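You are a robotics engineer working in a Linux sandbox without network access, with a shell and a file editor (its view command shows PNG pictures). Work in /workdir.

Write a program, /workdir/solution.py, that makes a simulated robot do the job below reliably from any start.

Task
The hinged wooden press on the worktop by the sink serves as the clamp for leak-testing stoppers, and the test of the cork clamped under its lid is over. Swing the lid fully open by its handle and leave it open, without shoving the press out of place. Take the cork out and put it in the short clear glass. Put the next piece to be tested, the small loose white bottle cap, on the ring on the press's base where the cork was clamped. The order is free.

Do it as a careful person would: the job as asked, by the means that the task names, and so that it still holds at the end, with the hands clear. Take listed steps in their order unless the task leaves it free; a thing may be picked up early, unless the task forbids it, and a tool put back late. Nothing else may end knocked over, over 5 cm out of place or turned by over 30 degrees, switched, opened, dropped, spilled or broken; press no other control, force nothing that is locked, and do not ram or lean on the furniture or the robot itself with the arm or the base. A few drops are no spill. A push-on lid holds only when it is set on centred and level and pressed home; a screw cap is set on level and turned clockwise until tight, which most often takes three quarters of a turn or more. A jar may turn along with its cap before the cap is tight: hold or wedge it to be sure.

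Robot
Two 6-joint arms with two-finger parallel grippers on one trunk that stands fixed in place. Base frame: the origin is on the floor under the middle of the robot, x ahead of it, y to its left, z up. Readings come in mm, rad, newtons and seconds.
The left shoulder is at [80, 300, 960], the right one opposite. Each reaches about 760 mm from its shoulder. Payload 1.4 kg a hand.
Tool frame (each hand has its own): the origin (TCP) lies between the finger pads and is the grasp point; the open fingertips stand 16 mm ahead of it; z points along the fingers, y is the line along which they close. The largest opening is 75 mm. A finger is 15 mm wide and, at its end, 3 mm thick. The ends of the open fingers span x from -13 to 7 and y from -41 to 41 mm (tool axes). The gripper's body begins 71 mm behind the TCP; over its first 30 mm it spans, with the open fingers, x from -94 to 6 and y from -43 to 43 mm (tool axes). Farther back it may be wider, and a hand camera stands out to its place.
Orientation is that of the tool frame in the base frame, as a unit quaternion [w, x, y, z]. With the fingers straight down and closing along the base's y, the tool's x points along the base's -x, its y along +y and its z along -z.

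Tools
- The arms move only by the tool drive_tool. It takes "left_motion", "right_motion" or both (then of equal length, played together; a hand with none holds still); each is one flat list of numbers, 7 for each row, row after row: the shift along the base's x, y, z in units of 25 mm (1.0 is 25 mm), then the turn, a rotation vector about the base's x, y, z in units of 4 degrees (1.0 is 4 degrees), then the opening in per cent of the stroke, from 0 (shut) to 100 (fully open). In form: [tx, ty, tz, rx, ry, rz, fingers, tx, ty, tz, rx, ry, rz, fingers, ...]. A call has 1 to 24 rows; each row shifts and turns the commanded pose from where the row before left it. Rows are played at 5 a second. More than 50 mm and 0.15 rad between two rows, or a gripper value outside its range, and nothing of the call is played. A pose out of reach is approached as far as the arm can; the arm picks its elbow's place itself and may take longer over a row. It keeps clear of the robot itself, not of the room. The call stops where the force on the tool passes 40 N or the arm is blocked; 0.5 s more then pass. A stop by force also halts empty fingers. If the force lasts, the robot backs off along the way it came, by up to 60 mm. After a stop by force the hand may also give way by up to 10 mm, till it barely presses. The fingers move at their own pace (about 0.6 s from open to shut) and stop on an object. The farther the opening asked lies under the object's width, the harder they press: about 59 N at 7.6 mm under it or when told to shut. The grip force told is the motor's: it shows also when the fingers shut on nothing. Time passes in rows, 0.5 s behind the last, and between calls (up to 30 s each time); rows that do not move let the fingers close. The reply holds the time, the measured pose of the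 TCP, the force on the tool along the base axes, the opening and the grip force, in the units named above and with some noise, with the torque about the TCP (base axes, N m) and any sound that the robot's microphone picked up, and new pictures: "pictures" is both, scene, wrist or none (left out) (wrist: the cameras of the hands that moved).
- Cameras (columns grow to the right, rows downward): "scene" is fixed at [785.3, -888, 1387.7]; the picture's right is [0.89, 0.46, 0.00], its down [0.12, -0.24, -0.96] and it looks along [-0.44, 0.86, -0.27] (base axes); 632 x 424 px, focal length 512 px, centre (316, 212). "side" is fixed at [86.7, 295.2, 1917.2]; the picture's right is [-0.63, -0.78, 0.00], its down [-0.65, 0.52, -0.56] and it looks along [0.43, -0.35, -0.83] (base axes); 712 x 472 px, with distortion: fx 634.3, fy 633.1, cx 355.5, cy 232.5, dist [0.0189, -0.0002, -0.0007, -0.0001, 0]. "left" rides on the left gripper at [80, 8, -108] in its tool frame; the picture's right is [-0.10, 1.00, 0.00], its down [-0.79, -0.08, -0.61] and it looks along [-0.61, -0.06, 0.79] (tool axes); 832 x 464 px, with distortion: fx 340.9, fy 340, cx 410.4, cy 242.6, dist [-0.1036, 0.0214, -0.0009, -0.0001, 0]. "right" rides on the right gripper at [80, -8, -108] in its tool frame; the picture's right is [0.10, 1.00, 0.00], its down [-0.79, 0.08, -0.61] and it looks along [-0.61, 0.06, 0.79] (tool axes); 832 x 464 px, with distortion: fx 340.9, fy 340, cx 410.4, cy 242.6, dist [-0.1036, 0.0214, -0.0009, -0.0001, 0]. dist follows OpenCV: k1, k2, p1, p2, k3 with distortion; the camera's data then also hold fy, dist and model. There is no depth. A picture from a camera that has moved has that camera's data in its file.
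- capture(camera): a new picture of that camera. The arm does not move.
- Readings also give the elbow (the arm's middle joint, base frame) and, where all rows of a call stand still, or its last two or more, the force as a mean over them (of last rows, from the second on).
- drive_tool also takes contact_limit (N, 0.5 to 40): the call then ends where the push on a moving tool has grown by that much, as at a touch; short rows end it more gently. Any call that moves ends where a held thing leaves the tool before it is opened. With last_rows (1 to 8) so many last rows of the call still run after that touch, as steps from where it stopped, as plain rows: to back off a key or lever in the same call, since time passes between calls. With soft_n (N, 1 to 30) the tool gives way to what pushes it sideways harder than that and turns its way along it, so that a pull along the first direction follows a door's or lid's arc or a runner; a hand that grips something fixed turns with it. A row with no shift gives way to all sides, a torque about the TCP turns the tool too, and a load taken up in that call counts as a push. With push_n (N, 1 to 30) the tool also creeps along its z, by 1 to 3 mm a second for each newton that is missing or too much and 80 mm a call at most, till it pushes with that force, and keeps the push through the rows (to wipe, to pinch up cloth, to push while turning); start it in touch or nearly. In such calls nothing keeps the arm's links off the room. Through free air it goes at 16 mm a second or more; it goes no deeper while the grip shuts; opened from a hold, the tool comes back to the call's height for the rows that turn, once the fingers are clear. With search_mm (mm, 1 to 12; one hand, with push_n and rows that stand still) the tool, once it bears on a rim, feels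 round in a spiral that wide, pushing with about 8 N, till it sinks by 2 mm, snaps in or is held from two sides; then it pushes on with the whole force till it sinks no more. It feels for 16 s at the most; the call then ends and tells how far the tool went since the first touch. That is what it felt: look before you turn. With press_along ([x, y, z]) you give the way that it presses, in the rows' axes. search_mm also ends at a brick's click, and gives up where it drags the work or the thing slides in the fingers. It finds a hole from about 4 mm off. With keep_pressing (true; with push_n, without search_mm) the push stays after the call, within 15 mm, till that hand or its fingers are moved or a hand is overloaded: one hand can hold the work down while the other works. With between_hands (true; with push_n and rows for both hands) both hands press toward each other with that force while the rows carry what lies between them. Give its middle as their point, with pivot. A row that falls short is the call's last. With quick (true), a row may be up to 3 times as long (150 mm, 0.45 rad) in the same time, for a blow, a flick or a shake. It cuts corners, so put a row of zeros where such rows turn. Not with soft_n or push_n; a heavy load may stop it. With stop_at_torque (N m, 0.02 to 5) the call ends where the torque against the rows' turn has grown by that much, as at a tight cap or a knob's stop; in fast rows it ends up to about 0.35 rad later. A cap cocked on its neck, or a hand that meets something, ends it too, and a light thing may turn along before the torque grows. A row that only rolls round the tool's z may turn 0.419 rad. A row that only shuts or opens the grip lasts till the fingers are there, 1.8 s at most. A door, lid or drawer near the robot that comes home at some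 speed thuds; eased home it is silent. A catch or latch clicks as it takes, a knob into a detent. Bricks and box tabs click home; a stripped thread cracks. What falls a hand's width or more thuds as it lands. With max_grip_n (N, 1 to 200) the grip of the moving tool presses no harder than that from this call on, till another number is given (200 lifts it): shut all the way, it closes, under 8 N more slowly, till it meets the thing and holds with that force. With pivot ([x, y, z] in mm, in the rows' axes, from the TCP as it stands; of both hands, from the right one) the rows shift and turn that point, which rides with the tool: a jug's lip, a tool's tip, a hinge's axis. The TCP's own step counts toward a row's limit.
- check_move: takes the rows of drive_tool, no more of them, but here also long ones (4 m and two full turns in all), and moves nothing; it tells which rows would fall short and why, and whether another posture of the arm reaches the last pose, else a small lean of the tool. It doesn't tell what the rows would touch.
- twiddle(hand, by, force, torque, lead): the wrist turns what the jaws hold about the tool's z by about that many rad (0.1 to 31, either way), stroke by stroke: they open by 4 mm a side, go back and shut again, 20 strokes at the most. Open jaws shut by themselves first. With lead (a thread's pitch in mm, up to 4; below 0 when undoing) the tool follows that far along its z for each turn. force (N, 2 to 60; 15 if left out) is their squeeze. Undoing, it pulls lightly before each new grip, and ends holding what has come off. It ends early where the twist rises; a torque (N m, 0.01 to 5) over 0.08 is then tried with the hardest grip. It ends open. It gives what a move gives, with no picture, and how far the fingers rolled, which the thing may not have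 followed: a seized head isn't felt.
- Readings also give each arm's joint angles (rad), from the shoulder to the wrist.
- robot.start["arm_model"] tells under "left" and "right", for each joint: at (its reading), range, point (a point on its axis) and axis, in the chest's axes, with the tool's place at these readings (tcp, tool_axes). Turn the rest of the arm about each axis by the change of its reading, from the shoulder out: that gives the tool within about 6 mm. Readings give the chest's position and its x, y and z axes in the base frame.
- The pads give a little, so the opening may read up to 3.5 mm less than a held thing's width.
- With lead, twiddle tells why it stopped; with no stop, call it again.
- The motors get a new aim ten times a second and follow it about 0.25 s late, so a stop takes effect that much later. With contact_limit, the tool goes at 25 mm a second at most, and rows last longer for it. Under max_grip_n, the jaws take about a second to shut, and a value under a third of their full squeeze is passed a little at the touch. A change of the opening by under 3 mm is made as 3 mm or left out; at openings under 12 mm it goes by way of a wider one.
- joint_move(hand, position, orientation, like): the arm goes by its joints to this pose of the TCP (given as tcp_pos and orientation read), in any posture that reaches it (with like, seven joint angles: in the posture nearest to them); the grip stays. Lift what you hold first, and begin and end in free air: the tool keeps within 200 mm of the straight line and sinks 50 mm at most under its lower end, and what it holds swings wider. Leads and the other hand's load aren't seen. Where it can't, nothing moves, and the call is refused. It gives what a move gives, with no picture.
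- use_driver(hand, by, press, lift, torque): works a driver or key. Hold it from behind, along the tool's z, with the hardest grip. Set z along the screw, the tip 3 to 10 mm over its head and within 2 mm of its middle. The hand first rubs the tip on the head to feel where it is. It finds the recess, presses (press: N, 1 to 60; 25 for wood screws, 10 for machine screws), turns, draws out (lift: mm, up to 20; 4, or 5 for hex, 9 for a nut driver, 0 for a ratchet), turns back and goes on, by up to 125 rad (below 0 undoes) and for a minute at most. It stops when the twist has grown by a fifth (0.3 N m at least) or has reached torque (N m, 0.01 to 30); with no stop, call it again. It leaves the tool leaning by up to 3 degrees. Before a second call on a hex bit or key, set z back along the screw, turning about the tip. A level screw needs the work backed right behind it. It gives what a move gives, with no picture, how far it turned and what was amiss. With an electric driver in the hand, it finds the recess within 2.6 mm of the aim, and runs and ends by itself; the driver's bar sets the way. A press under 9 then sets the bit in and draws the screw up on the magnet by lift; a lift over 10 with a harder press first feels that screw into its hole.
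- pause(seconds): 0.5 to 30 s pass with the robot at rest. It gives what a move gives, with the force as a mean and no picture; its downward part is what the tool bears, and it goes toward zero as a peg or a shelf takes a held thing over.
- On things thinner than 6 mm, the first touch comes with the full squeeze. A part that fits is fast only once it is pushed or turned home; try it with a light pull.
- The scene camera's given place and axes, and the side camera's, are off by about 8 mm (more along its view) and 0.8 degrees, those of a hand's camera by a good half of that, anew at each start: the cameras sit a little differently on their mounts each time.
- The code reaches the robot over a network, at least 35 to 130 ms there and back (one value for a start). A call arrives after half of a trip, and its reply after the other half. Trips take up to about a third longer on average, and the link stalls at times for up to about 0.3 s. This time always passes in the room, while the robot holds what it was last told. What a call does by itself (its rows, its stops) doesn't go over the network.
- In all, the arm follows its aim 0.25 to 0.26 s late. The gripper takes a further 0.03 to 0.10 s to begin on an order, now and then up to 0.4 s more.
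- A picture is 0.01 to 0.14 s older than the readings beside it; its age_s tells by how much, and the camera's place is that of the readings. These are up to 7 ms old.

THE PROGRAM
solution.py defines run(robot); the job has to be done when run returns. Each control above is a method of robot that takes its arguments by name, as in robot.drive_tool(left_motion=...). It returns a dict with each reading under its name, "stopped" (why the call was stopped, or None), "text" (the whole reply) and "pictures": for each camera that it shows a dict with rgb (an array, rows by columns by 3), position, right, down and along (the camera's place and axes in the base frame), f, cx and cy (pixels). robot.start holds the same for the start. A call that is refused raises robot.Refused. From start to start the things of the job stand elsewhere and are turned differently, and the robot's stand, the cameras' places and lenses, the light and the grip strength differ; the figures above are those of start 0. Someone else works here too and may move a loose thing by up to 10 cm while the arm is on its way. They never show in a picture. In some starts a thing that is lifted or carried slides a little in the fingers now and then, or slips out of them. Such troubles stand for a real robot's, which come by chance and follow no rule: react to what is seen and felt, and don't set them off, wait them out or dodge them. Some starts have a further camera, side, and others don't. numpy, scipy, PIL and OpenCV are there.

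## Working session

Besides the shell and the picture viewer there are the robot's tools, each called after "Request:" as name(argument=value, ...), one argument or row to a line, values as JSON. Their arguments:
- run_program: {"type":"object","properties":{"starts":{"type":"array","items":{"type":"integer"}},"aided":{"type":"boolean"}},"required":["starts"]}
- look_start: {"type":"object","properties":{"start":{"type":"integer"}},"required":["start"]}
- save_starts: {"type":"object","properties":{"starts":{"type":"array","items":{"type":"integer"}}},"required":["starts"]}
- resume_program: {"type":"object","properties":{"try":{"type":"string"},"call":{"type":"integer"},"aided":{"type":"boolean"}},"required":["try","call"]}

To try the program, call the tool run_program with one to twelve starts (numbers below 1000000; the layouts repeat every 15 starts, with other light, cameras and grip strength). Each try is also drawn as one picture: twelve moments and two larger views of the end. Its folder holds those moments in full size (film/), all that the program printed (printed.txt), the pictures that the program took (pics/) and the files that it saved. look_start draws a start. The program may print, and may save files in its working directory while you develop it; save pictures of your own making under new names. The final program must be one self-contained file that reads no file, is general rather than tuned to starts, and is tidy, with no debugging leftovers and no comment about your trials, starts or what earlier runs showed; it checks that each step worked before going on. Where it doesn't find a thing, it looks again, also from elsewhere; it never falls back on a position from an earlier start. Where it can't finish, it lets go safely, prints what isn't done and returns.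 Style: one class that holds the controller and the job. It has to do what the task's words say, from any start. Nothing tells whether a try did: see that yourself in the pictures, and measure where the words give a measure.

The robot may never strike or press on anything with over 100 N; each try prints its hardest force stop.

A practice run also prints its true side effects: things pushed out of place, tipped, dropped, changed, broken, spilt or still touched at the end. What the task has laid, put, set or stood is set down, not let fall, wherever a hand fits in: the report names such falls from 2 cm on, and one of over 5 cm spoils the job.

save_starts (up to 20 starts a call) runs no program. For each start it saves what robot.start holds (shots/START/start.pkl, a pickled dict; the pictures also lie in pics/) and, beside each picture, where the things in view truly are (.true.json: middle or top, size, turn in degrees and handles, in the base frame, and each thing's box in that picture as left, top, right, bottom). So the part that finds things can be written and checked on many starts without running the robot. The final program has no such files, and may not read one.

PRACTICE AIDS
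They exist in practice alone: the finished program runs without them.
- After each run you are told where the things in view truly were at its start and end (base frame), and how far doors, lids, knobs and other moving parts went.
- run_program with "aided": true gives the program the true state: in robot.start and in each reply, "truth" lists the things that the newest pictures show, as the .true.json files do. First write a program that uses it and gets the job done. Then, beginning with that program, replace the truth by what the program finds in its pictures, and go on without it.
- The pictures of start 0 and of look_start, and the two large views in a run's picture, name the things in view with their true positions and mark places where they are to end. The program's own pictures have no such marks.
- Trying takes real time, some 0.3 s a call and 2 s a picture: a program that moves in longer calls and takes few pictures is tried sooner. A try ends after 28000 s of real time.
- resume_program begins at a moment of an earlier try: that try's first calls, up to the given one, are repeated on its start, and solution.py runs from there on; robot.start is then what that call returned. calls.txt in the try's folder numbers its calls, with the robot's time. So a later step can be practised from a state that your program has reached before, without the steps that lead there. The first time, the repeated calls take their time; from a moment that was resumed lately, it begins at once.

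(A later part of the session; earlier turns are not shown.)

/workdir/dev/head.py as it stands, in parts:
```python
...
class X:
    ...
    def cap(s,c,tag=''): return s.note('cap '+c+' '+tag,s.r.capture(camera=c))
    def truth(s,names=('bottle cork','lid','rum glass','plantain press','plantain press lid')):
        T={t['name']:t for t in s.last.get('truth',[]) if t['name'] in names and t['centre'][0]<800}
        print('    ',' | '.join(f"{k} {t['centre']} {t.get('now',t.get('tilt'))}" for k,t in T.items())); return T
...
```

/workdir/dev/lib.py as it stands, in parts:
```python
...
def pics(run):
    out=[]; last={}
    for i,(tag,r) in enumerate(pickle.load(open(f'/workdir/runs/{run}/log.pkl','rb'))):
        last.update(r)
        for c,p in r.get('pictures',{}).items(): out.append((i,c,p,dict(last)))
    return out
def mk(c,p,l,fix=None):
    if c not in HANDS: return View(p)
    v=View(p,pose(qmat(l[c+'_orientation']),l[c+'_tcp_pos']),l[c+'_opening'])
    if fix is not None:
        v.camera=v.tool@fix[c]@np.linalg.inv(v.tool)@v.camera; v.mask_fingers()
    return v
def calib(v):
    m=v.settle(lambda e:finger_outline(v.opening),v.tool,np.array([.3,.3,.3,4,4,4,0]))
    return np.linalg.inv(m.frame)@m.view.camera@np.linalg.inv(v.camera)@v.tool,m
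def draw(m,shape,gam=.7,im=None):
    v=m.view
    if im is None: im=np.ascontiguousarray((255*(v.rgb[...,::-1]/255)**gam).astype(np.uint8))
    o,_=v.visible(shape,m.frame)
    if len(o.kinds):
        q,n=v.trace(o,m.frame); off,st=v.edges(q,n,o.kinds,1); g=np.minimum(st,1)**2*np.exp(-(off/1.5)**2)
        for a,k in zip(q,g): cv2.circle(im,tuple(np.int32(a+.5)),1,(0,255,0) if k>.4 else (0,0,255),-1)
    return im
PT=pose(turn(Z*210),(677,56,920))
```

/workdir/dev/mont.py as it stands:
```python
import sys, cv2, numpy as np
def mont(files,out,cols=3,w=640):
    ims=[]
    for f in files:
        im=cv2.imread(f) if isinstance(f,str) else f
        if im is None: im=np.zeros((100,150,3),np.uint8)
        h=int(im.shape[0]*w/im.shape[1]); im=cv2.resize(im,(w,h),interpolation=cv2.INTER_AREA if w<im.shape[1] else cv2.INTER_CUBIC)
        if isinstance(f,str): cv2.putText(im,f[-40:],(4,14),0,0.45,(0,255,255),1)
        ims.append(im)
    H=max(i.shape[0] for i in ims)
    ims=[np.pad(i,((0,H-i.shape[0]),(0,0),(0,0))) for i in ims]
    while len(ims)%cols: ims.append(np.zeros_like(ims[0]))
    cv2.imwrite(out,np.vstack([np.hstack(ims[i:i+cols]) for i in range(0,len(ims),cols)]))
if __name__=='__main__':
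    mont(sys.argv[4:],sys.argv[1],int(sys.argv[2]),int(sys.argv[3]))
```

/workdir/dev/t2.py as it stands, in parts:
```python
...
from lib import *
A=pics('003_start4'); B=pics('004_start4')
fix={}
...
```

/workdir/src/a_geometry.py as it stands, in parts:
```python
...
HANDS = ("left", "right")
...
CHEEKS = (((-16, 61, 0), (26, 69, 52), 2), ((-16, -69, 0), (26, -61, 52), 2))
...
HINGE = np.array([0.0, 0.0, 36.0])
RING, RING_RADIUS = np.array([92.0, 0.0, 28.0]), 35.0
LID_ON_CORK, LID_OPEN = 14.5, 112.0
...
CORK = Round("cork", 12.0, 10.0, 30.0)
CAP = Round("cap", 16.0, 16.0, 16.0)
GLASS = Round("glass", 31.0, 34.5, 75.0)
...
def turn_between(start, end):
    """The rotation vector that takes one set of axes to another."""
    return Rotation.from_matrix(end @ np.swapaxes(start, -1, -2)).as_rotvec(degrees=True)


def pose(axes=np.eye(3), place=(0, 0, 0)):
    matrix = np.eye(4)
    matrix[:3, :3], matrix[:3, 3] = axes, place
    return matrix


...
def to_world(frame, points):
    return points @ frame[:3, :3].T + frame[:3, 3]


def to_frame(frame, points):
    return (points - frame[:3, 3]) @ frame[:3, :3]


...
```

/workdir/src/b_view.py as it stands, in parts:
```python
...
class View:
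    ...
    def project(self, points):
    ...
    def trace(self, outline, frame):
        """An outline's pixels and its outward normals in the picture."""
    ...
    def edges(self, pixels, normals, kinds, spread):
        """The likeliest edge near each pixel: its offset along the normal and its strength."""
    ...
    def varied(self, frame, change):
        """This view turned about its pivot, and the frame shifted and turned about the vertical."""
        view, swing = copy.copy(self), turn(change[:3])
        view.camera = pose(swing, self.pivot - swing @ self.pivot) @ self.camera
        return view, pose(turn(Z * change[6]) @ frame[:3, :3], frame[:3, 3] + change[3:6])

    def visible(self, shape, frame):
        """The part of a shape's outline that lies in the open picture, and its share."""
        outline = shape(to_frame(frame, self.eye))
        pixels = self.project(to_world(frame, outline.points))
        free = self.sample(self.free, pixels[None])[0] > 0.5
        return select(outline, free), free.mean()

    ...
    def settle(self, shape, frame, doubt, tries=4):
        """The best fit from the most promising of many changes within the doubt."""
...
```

View /workdir/dev/m1.png

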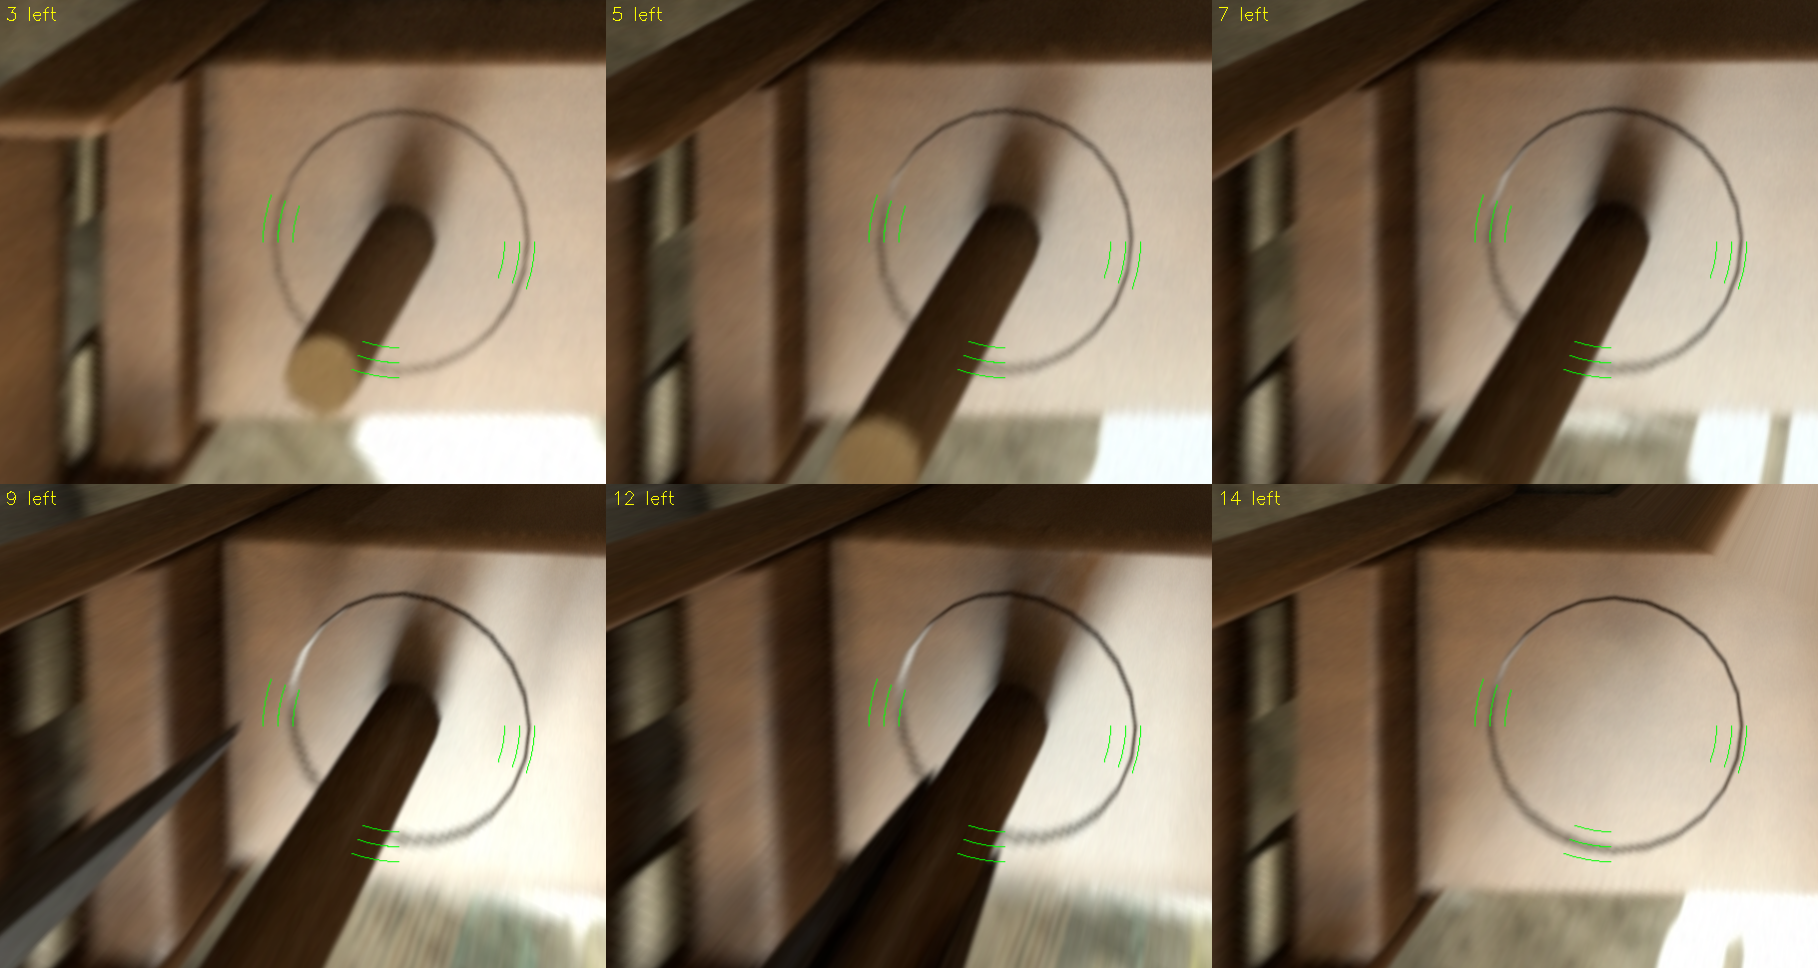

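```bash
cd /workdir/dev; cat > t3.py <<'E'
import lib
from lib import *
A=pics('003_start4'); B=pics('004_start4')
fix={}
for i,c,p,l in A[:4]:
    if c in HANDS and i==0: fix[c]=calib(mk(c,p,l))[0]
P=dict(bx1=282,bw=60,bz=28,br=3,kx0=-16,kx1=27,kz=34,kw=60,kr=1.5,cx0=-16,cx1=26,cy0=61,cy1=69,cz=56,cr=2,lx0=2,lx1=170,lw=60,lz0=1,lz1=21,lr=3,hx1=287,hw=15,hz0=3,hz1=21,hr=4.5,rr=42,rx=92.)
names=list(P); p0=np.array([P[k] for k in names],float)
sig=np.full(len(p0),3.); 
for k in('bx1','bz','cy1','cz','cx0'): sig[names.index(k)]=.2
sig[names.index('rx')]=.3
def setp(p):
    d=dict(zip(names,p)); g=lambda k:d[k]
    lib.BOARD=((g('kx1')-3,-g('bw'),0),(g('bx1'),g('bw'),g('bz')),g('br'))
    lib.CHEEKS=(((g('cx0'),g('cy0'),0),(g('cx1'),g('cy1'),g('cz')),g('cr')),((g('cx0'),-g('cy1'),0),(g('cx1'),-g('cy0'),g('cz')),g('cr')),((g('kx0'),-g('kw'),0),(g('kx1'),g('kw'),g('kz')),g('kr')))
    lib.LID=((g('lx0'),-g('lw'),g('lz0')),(g('lx1'),g('lw'),g('lz1')),g('lr'))
    lib.HANDLE=((g('lx1')-4,-g('hw'),g('hz0')),(g('hx1'),g('hw'),g('hz1')),g('hr'))
    lib.RING_RADIUS=g('rr'); lib.RING=np.array([g('rx'),0,g('bz')])
p=p0.copy(); setp(p)
M=[]
for S,ang in((A[:12],14.5),([b for b in B if b[1] in HANDS and b[0]>0],112)):
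  for i,c,pp,l in S:
    if (ang,i) in((14.5,17),(112,27),(112,30),(112,33),(112,36),(112,50),(112,66)): continue
    v=mk(c,pp,l,fix); sh=partial(press_outline,ang)
    D=np.array([2.5,2.5,2.5,5,5,3,0]) if c in HANDS else np.array([.6,.6,.6,10,10,8,3])
    m=v.settle(sh,PT,D); M.append([m,ang,D,i,c])
for it,sp in enumerate((3,3,2,2,2,1.5,1.5,1,1)):
    H=np.diag(sig**-2); b=(p0-p)/sig**2
    for e in M:
        m,ang,D,i,c=e; sh=partial(press_outline,ang); setp(p)
        m=e[0]=m.view.fit(sh,m.frame,D,spreads=(sp,1))
        v=m.view; o,_=v.visible(sh,m.frame); q,n=v.trace(o,m.frame); off,st=v.edges(q,n,o.kinds,sp)
        w=np.minimum(st,1)**2/(1+(off/sp)**2)**2/4
        J=[]
        for k in range(len(p)):
            pp=p.copy(); pp[k]+=.02; setp(pp); o2=sh(to_frame(m.frame,v.eye))
            j=np.linalg.norm(o.points[:,None]-o2.points[None],axis=-1); a=j.argmin(1)
            J.append(np.where(j.min(1)<.1,np.sum((v.project(to_world(m.frame,o2.points[a]))-q)*n,1)/.02,0))
        K=[]
        for nudge in np.eye(7)*.01:
            v2,f2=v.varied(m.frame,nudge); K.append(np.sum((v2.project(to_world(f2,o.points))-q)*n,1)/.01)
        J=np.array(J);K=np.array(K)
        S=np.linalg.inv((K*w)@K.T+np.diag(np.maximum(D,1e-3)**-2)); C=(J*w)@K.T
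        H+=(J*w)@J.T-C@S@C.T; b+=(J*w)@off-C@S@(K*w)@off
    p=p+np.linalg.solve(H,b); setp(p)
    print(np.mean([e[0].score for e in M]).round(3),{k:round(float(x),1) for k,x in zip(names,p)})
ims=[draw(e[0],partial(press_outline,e[1])) for e in M if (e[1],e[3]) in((14.5,8),(14.5,14),(112,3),(112,7),(112,59),(112,47))]
mont(ims,'m1.png',2,832)
E
time python3 t3.py
```

```text
0.683 {'bx1': 281.9, 'bw': 59.4, 'bz': 27.9, 'br': 2.4, 'kx0': -15.1, 'kx1': 26.7, 'kz': 34.3, 'kw': 60.0, 'kr': 1.4, 'cx0': -16.0, 'cx1': 26.6, 'cy0': 60.8, 'cy1': 69.1, 'cz': 56.1, 'cr': 3.7, 'lx0': 2.5, 'lx1': 170.9, 'lw': 59.8, 'lz0': 1.0, 'lz1': 21.5, 'lr': 2.6, 'hx1': 289.4, 'hw': 13.8, 'hz0': 3.7, 'hz1': 21.6, 'hr': 4.6, 'rr': 41.8, 'rx': 92.2}
0.72 {'bx1': 281.9, 'bw': 59.1, 'bz': 27.8, 'br': 1.9, 'kx0': -14.8, 'kx1': 26.8, 'kz': 34.4, 'kw': 60.2, 'kr': 1.5, 'cx0': -16.1, 'cx1': 27.2, 'cy0': 60.8, 'cy1': 69.2, 'cz': 56.1, 'cr': 4.6, 'lx0': 2.7, 'lx1': 171.1, 'lw': 59.8, 'lz0': 0.8, 'lz1': 21.6, 'lr': 2.6, 'hx1': 290.3, 'hw': 12.9, 'hz0': 4.4, 'hz1': 21.6, 'hr': 3.3, 'rr': 41.9, 'rx': 92.1}
0.734 {'bx1': 281.9, 'bw': 59.0, 'bz': 27.8, 'br': 1.8, 'kx0': -15.1, 'kx1': 26.8, 'kz': 34.6, 'kw': 60.4, 'kr': 1.7, 'cx0': -16.1, 'cx1': 27.3, 'cy0': 60.9, 'cy1': 69.2, 'cz': 56.1, 'cr': 4.6, 'lx0': 2.9, 'lx1': 171.1, 'lw': 59.7, 'lz0': 0.8, 'lz1': 21.6, 'lr': 2.3, 'hx1': 290.5, 'hw': 12.5, 'hz0': 4.8, 'hz1': 21.7, 'hr': 2.5, 'rr': 41.9, 'rx': 92.1}
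0.738 {'bx1': 281.9, 'bw': 58.9, 'bz': 27.9, 'br': 1.7, 'kx0': -15.1, 'kx1': 26.8, 'kz': 34.7, 'kw': 60.5, 'kr': 1.8, 'cx0': -16.1, 'cx1': 27.4, 'cy0': 61.0, 'cy1': 69.2, 'cz': 56.1, 'cr': 4.4, 'lx0': 3.0, 'lx1': 171.0, 'lw': 59.6, 'lz0': 0.8, 'lz1': 21.6, 'lr': 2.1, 'hx1': 290.6, 'hw': 12.3, 'hz0': 5.0, 'hz1': 21.6, 'hr': 1.9, 'rr': 41.9, 'rx': 92.0}
0.741 {'bx1': 281.9, 'bw': 58.9, 'bz': 27.9, 'br': 1.6, 'kx0': -15.2, 'kx1': 26.8, 'kz': 34.7, 'kw': 60.6, 'kr': 2.0, 'cx0': -16.1, 'cx1': 27.5, 'cy0': 61.1, 'cy1': 69.1, 'cz': 56.1, 'cr': 4.4, 'lx0': 3.1, 'lx1': 171.0, 'lw': 59.6, 'lz0': 0.7, 'lz1': 21.6, 'lr': 2.1, 'hx1': 290.9, 'hw': 12.2, 'hz0': 5.1, 'hz1': 21.6, 'hr': 1.7, 'rr': 41.9, 'rx': 92.0}
0.741 {'bx1': 281.9, 'bw': 58.9, 'bz': 27.9, 'br': 1.7, 'kx0': -15.4, 'kx1': 26.7, 'kz': 34.9, 'kw': 60.7, 'kr': 2.3, 'cx0': -16.0, 'cx1': 27.3, 'cy0': 61.2, 'cy1': 69.1, 'cz': 56.1, 'cr': 3.9, 'lx0': 3.2, 'lx1': 171.0, 'lw': 59.5, 'lz0': 0.8, 'lz1': 21.6, 'lr': 1.9, 'hx1': 291.1, 'hw': 12.1, 'hz0': 5.1, 'hz1': 21.6, 'hr': 1.6, 'rr': 41.9, 'rx': 92.0}
0.741 {'bx1': 282.0, 'bw': 58.9, 'bz': 27.9, 'br': 1.7, 'kx0': -15.5, 'kx1': 26.7, 'kz': 34.9, 'kw': 60.8, 'kr': 2.5, 'cx0': -16.0, 'cx1': 27.3, 'cy0': 61.3, 'cy1': 69.0, 'cz': 56.1, 'cr': 3.7, 'lx0': 3.3, 'lx1': 171.0, 'lw': 59.4, 'lz0': 0.9, 'lz1': 21.7, 'lr': 1.8, 'hx1': 291.2, 'hw': 12.0, 'hz0': 5.2, 'hz1': 21.6, 'hr': 1.5, 'rr': 41.9, 'rx': 92.0}
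0.741 {'bx1': 282.0, 'bw': 58.9, 'bz': 28.0, 'br': 1.8, 'kx0': -15.6, 'kx1': 26.5, 'kz': 34.9, 'kw': 60.8, 'kr': 2.4, 'cx0': -16.0, 'cx1': 27.1, 'cy0': 61.4, 'cy1': 69.0, 'cz': 56.1, 'cr': 3.3, 'lx0': 3.3, 'lx1': 171.1, 'lw': 59.4, 'lz0': 0.9, 'lz1': 21.7, 'lr': 1.8, 'hx1': 291.1, 'hw': 11.9, 'hz0': 5.2, 'hz1': 21.6, 'hr': 1.4, 'rr': 41.9, 'rx': 92.0}
0.74 {'bx1': 282.0, 'bw': 58.9, 'bz': 28.0, 'br': 1.8, 'kx0': -15.7, 'kx1': 26.4, 'kz': 34.9, 'kw': 60.7, 'kr': 2.3, 'cx0': -16.0, 'cx1': 27.0, 'cy0': 61.5, 'cy1': 69.0, 'cz': 56.1, 'cr': 3.1, 'lx0': 3.4, 'lx1': 171.1, 'lw': 59.4, 'lz0': 1.0, 'lz1': 21.7, 'lr': 1.8, 'hx1': 291.1, 'hw': 11.9, 'hz0': 5.2, 'hz1': 21.6, 'hr': 1.3, 'rr': 41.9, 'rx': 91.9}
real	1m0.228s
user	0m59.899s
sys	0m0.696s
```

View /workdir/dev/m1.png

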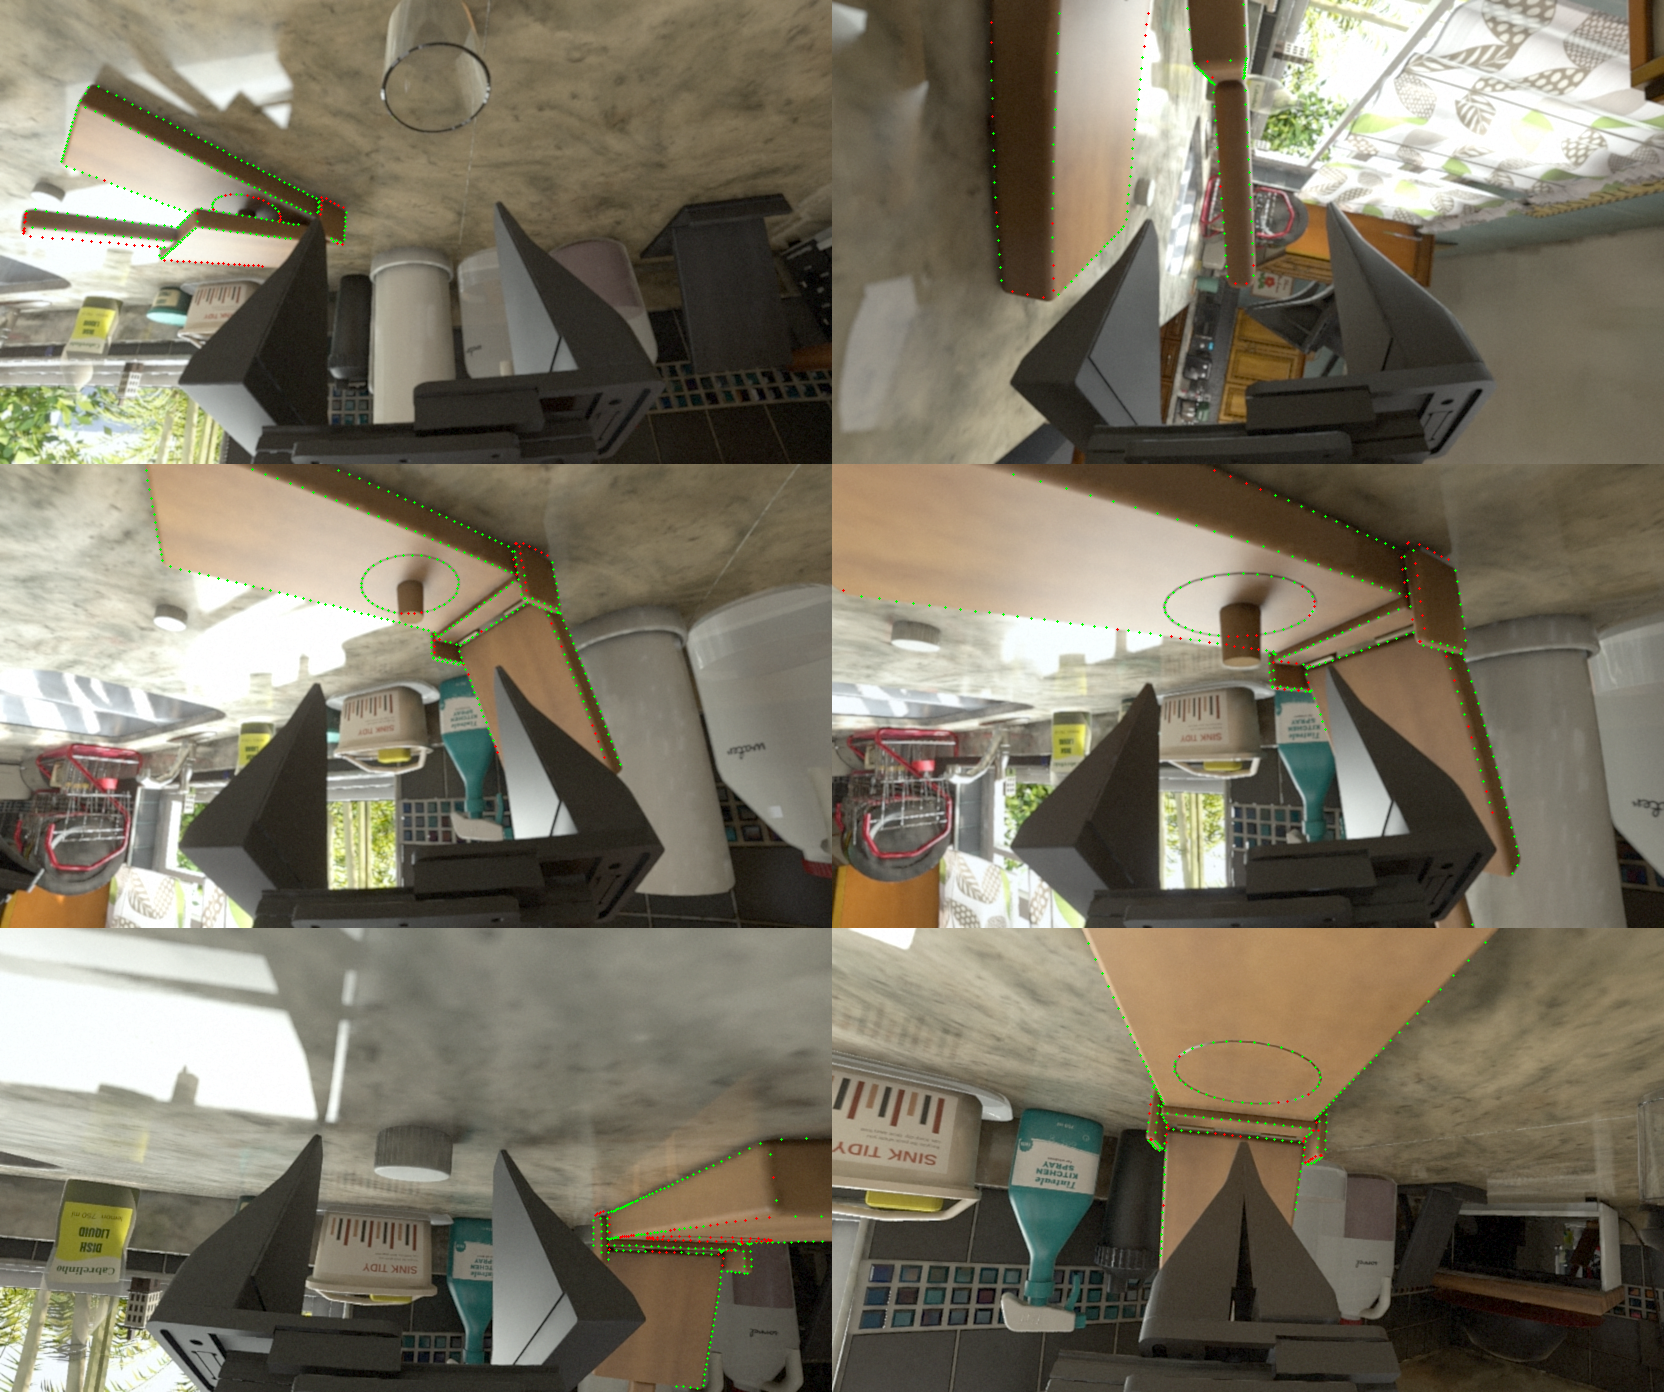

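```bash
cd /workdir; python3 - <<'E'
s=open('src/a_geometry.py').read()
a=s.index('BOARD = '); b=s.index('HINGE = ')
s=s[:a]+'''BOARD = ((24, -59, 0), (282, 59, 28), 2)
BRACKET = (((-16, -60, 0), (26.5, 60, 35), 2), ((-16, 61, 0), (27, 69, 56), 3),
           ((-16, -69, 0), (27, -61, 56), 3))
LID = ((3, -59.5, 1), (171, 59.5, 21.5), 2)
HANDLE = ((167, -13, 4.5), (290, 13, 21.5), 3)
'''+s[b:]
s=s.replace('28.0]), 35.0','28.0]), 42.0').replace('*CHEEKS','*BRACKET')
open('src/a_geometry.py','w').write(s)
E
cd dev; cat > t4.py <<'E'
import lib
from lib import *
A=pics('003_start4'); B=pics('004_start4')
fix={}
for i,c,p,l in A[:4]:
    if c in HANDS and i==0: fix[c]=calib(mk(c,p,l))[0]
ims=[]
N={'bottle cork':CORK,'lid':CAP,'rum glass':GLASS}
for S in (A[:9],B):
  for i,c,p,l in S:
    if c not in HANDS: continue
    v=mk(c,p,l,fix)
    for t in l['truth']:
        if t['name'] in N and t['centre'][0]<800:
            th=N[t['name']]; f=pose(place=t['centre']); sh=partial(round_outline,th)
            if v.visible(sh,f)[1]<.5 or np.linalg.norm(v.eye-f[:3,3])>330: continue
            m=v.settle(sh,f,np.array([2,2,2,8,8,5,0]))
            print(i,c,th.name,round(m.score,2),round(m.seen,2),m.frame[:3,3]-f[:3,3],turn_between(v.camera[:3,:3],m.view.camera[:3,:3]),round(np.linalg.norm(v.eye-f[:3,3])),to_frame(v.tool,m.frame[:3,3]),l[c+'_opening'])
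            q=m.view.project(m.frame[:3,3]+Z*(25 if th is GLASS else 0)); r=int(340*(th.top_radius+14)/to_frame(m.view.camera,m.frame[:3,3])[2])+8
            im=np.pad(draw(m,sh),((300,300),(300,300),(0,0))); x,y=np.int32(q)+300
            im=cv2.resize(im[y-r:y+r,x-r:x+r],(300,300),interpolation=cv2.INTER_CUBIC); cv2.putText(im,f'{i} {c} {m.score:.2f}',(3,15),0,.5,(0,255,255)); ims.append(im)
mont(ims,'m1.png',6,300)
E
python3 t4.py
```

```text
0 left glass 0.87 0.46 [-3.2 -4.4 -0.8] [0.7 0.1 0.7] 276 [-118.2  -32.4   76.6] 75.0
5 right cap 0.79 1.0 [ 5.9 -0.4 -2.6] [-0.7 -0.   0. ] 228 [-18.9  -6.4 107.7] 75.0
8 left glass 0.83 1.0 [ 3.9 -1.4 -3.1] [-0.9  0.2  0.1] 267 [ 40.4  19.9 162.1] 75.0
3 left cork 0.89 1.0 [ 5.6 -5.4 -4.5] [-0.2  0.5  0.3] 296 [-23.   -1.  179.7] 75.0
5 left cork 0.9 1.0 [ 4.3 -3.  -2.5] [-0.   1.6  0.1] 220 [ -1.9  -0.5 102.3] 75.0
7 left cork 0.91 1.0 [ 6.9 -4.  -1.7] [-0.8  0.8 -0. ] 189 [-2.7 -1.1 70.2] 75.0
9 left cork 0.82 1.0 [ 5.1 -1.7  0. ] [-0.3  1.8 -0. ] 144 [ 1.7  0.5 17.5] 75.0
12 left cork 0.77 0.61 [ 4.7 -1.1  0.5] [ 0.2  1.4 -0. ] 142 [-0.  -0.3 14.3] 21.9
14 left cork 0.77 0.66 [ 6.7 -3.3 -0.7] [-1.5 -0.6 -0. ] 142 [-2.  -1.1 16.7] 21.9
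17 left cork 0.44 0.54 [-3.2  1.4  5.2] [-0.1 -0.2  0. ] 142 [ 3.6 -0.   4.7] 21.9
17 left glass 0.8 1.0 [ 2.9  0.3 -3. ] [-0.9  0.1 -0. ] 234 [ 34.9   2.  127.2] 21.9
19 left cork 0.42 0.54 [-3.4  1.4  5. ] [ 0.3 -0.   0. ] 142 [ 3.1 -0.1  4.7] 21.9
19 left glass 0.69 1.0 [ 3.5  0.6 -3.2] [-1.2  0.4 -0. ] 190 [29.8  0.4 80.7] 21.9
21 left cork 0.48 0.73 [ 8.1 -2.1 -6.9] [-0.6 -0.2  0. ] 143 [-3.2 -2.7 20.6] 21.9
21 left glass 0.74 0.69 [ 1.1  0.3 -1. ] [-0.5 -0.5 -0. ] 159 [10.8 -0.7 36.3] 21.9
24 left cork 0.49 0.59 [ 0.5  1.2 -1.6] [-0.2 -0.6 -0. ] 142 [ 2.5  0.  12.3] 21.9
27 left cork 0.49 0.59 [ 1.8  0.7 -1.8] [-0.  -0.2 -0. ] 143 [ 0.7 -0.1 13.2] 21.9
30 left cork 0.46 0.61 [-3.7  1.2  2.4] [-1.  -0.5  0. ] 142 [ 4.  -1.2  6.3] 21.9
33 left cork 0.48 0.55 [-6.   1.5  4. ] [-0.  -0.3  0. ] 142 [ 5.1 -0.5  3.8] 21.9
36 left cork 0.78 0.93 [-0.8  2.1 -1.3] [-0.5  0.3  0. ] 145 [17.4 -2.3 21.9] 26.4
38 left cork 0.66 1.0 [-3.2  2.1  6.6] [-0.8 -0.8  0. ] 223 [ 48.7  -2.9 106. ] 32.0
38 left glass 0.8 1.0 [ 2.7  0.1 -3.2] [-1.2  0.4 -0. ] 211 [ 41.7  -0.5 104.6] 32.0
41 right cap 0.72 1.0 [ 6.4  0.8 -1.4] [-0.5  0.   0. ] 232 [ -9.7   0.8 116. ] 75.0
43 right cap 0.72 1.0 [4.9 1.3 1.8] [-1.2  0.3 -0. ] 215 [-1.3  0.3 97.6] 75.0
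45 right cap 0.76 1.0 [4.6 1.4 1.1] [-1.5  0.6 -0. ] 177 [ 2.5  0.8 58.2] 75.0
47 right cap 0.82 1.0 [3.3 1.6 1.9] [-1.2  0.9 -0. ] 140 [ 0.2  1.3 14.1] 75.0
50 right cap 0.79 1.0 [2.3 1.  1.9] [-1.3  0.8  0. ] 135 [4.5 1.1 9.1] 75.0
53 right cap 0.8 1.0 [2.1 0.2 2. ] [-1.2  0.5 -0. ] 138 [ 3.7 -0.  10.5] 52.4
55 right cap 0.74 1.0 [5.7 1.4 0.8] [-1.1  0.4 -0. ] 187 [37.1 -0.8 82. ] 19.4
```

View /workdir/dev/m1.png

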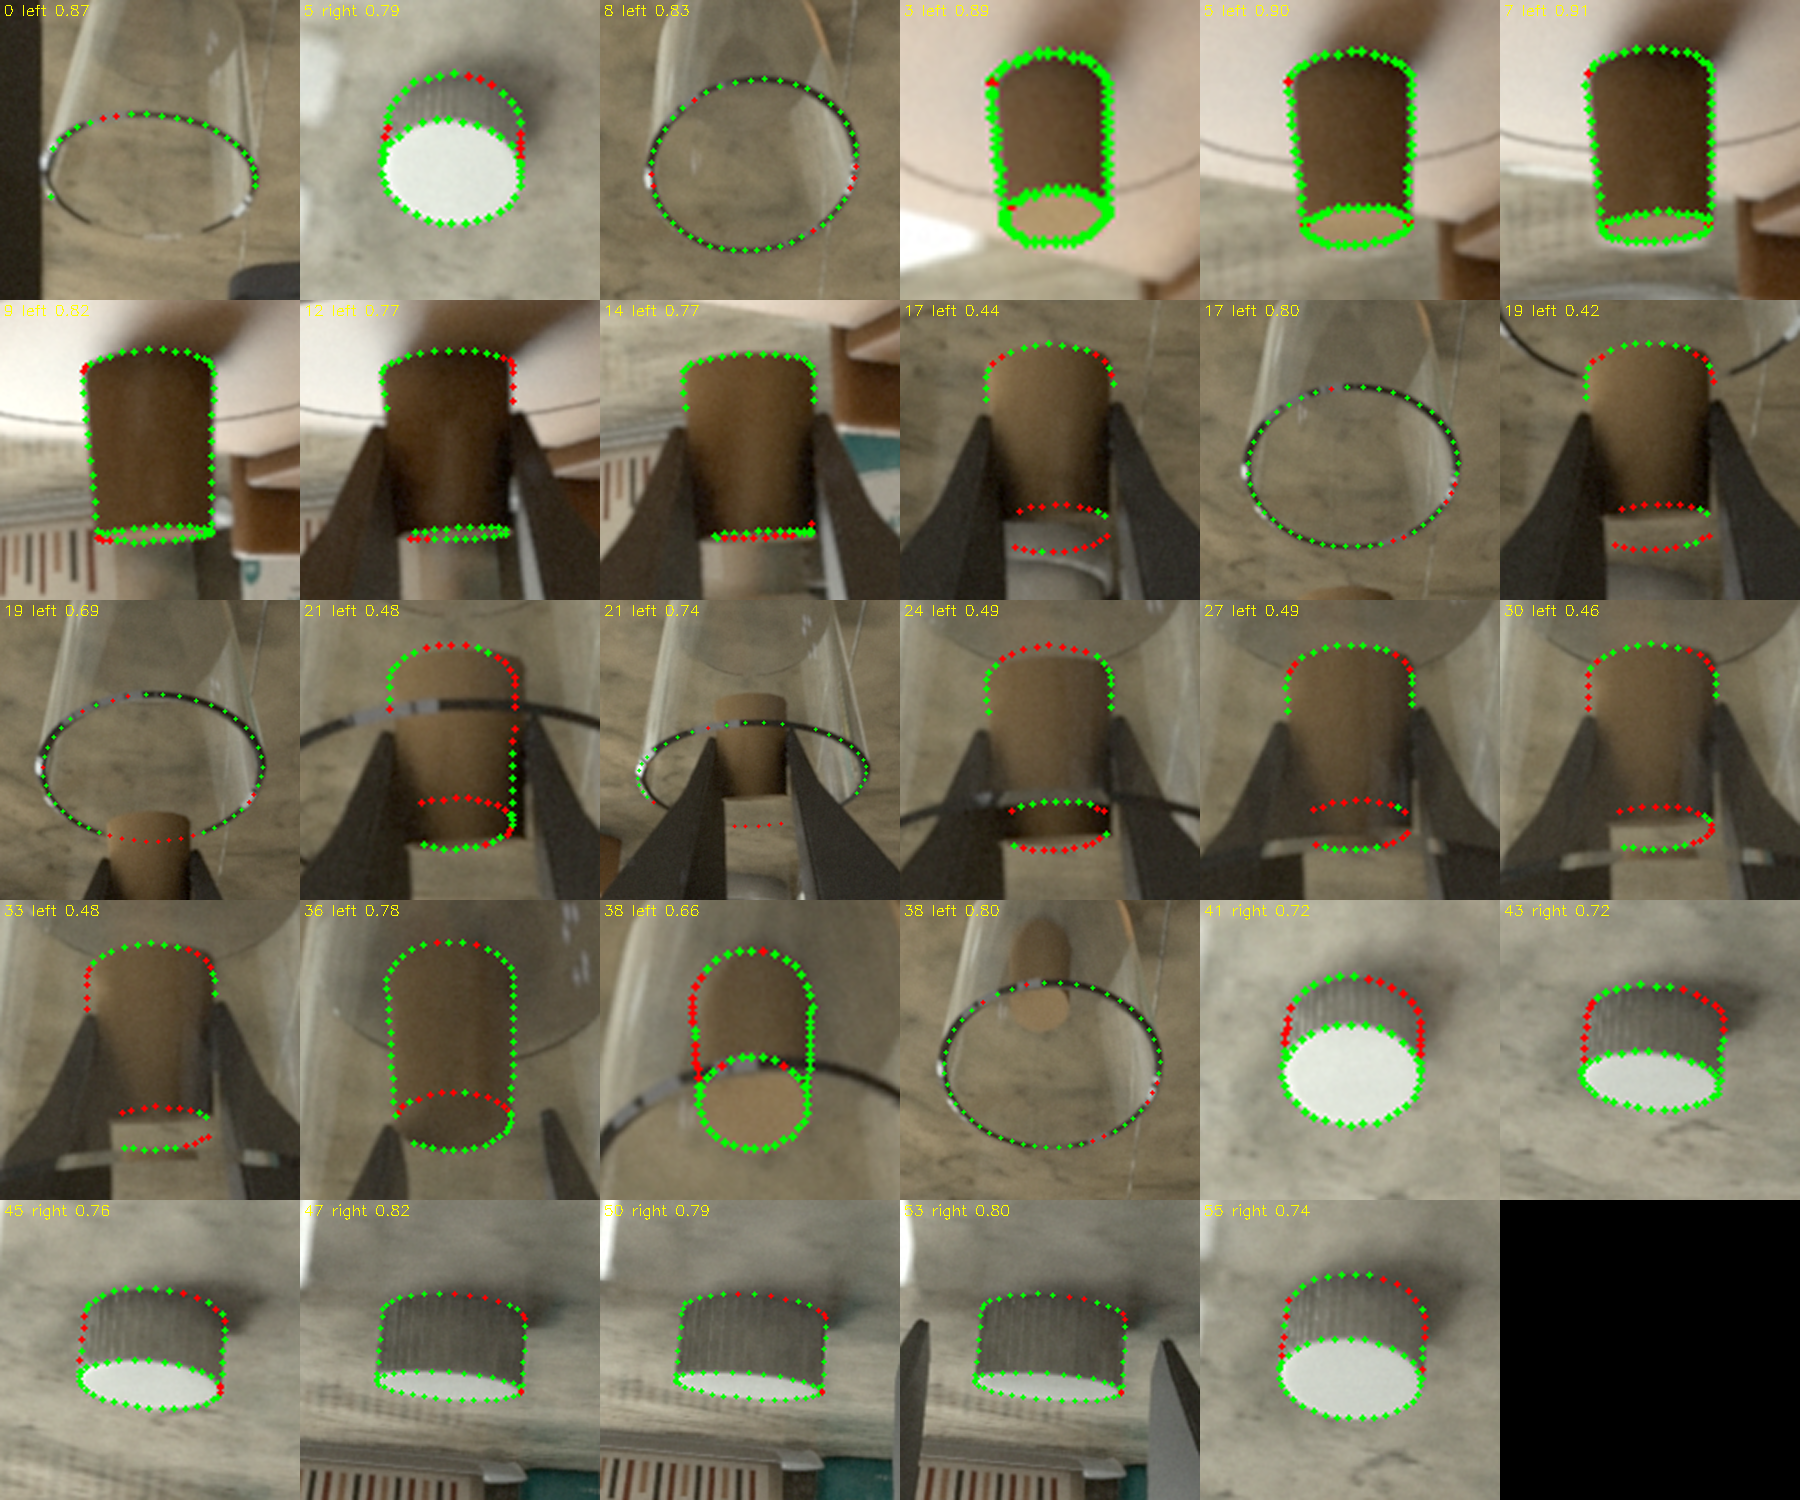

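```bash
cd /workdir/dev; python3 - <<'E'
import glob
from mont import mont
mont([f'../shots/{i}/pics/000_{c}.png' for i in (1,2,3,6,7,8,9,10,11) for c in('left','right')],'m1.png',4,480)
E
ls ../shots/1 ../shots/1/pics
```

```text
../shots/1:
pics
start.pkl

../shots/1/pics:
000_left.json
000_left.png
000_left.true.json
000_right.json
000_right.png
000_right.true.json
000_scene.json
000_scene.png
000_scene.true.json
000_side.json
000_side.png
000_side.true.json
```

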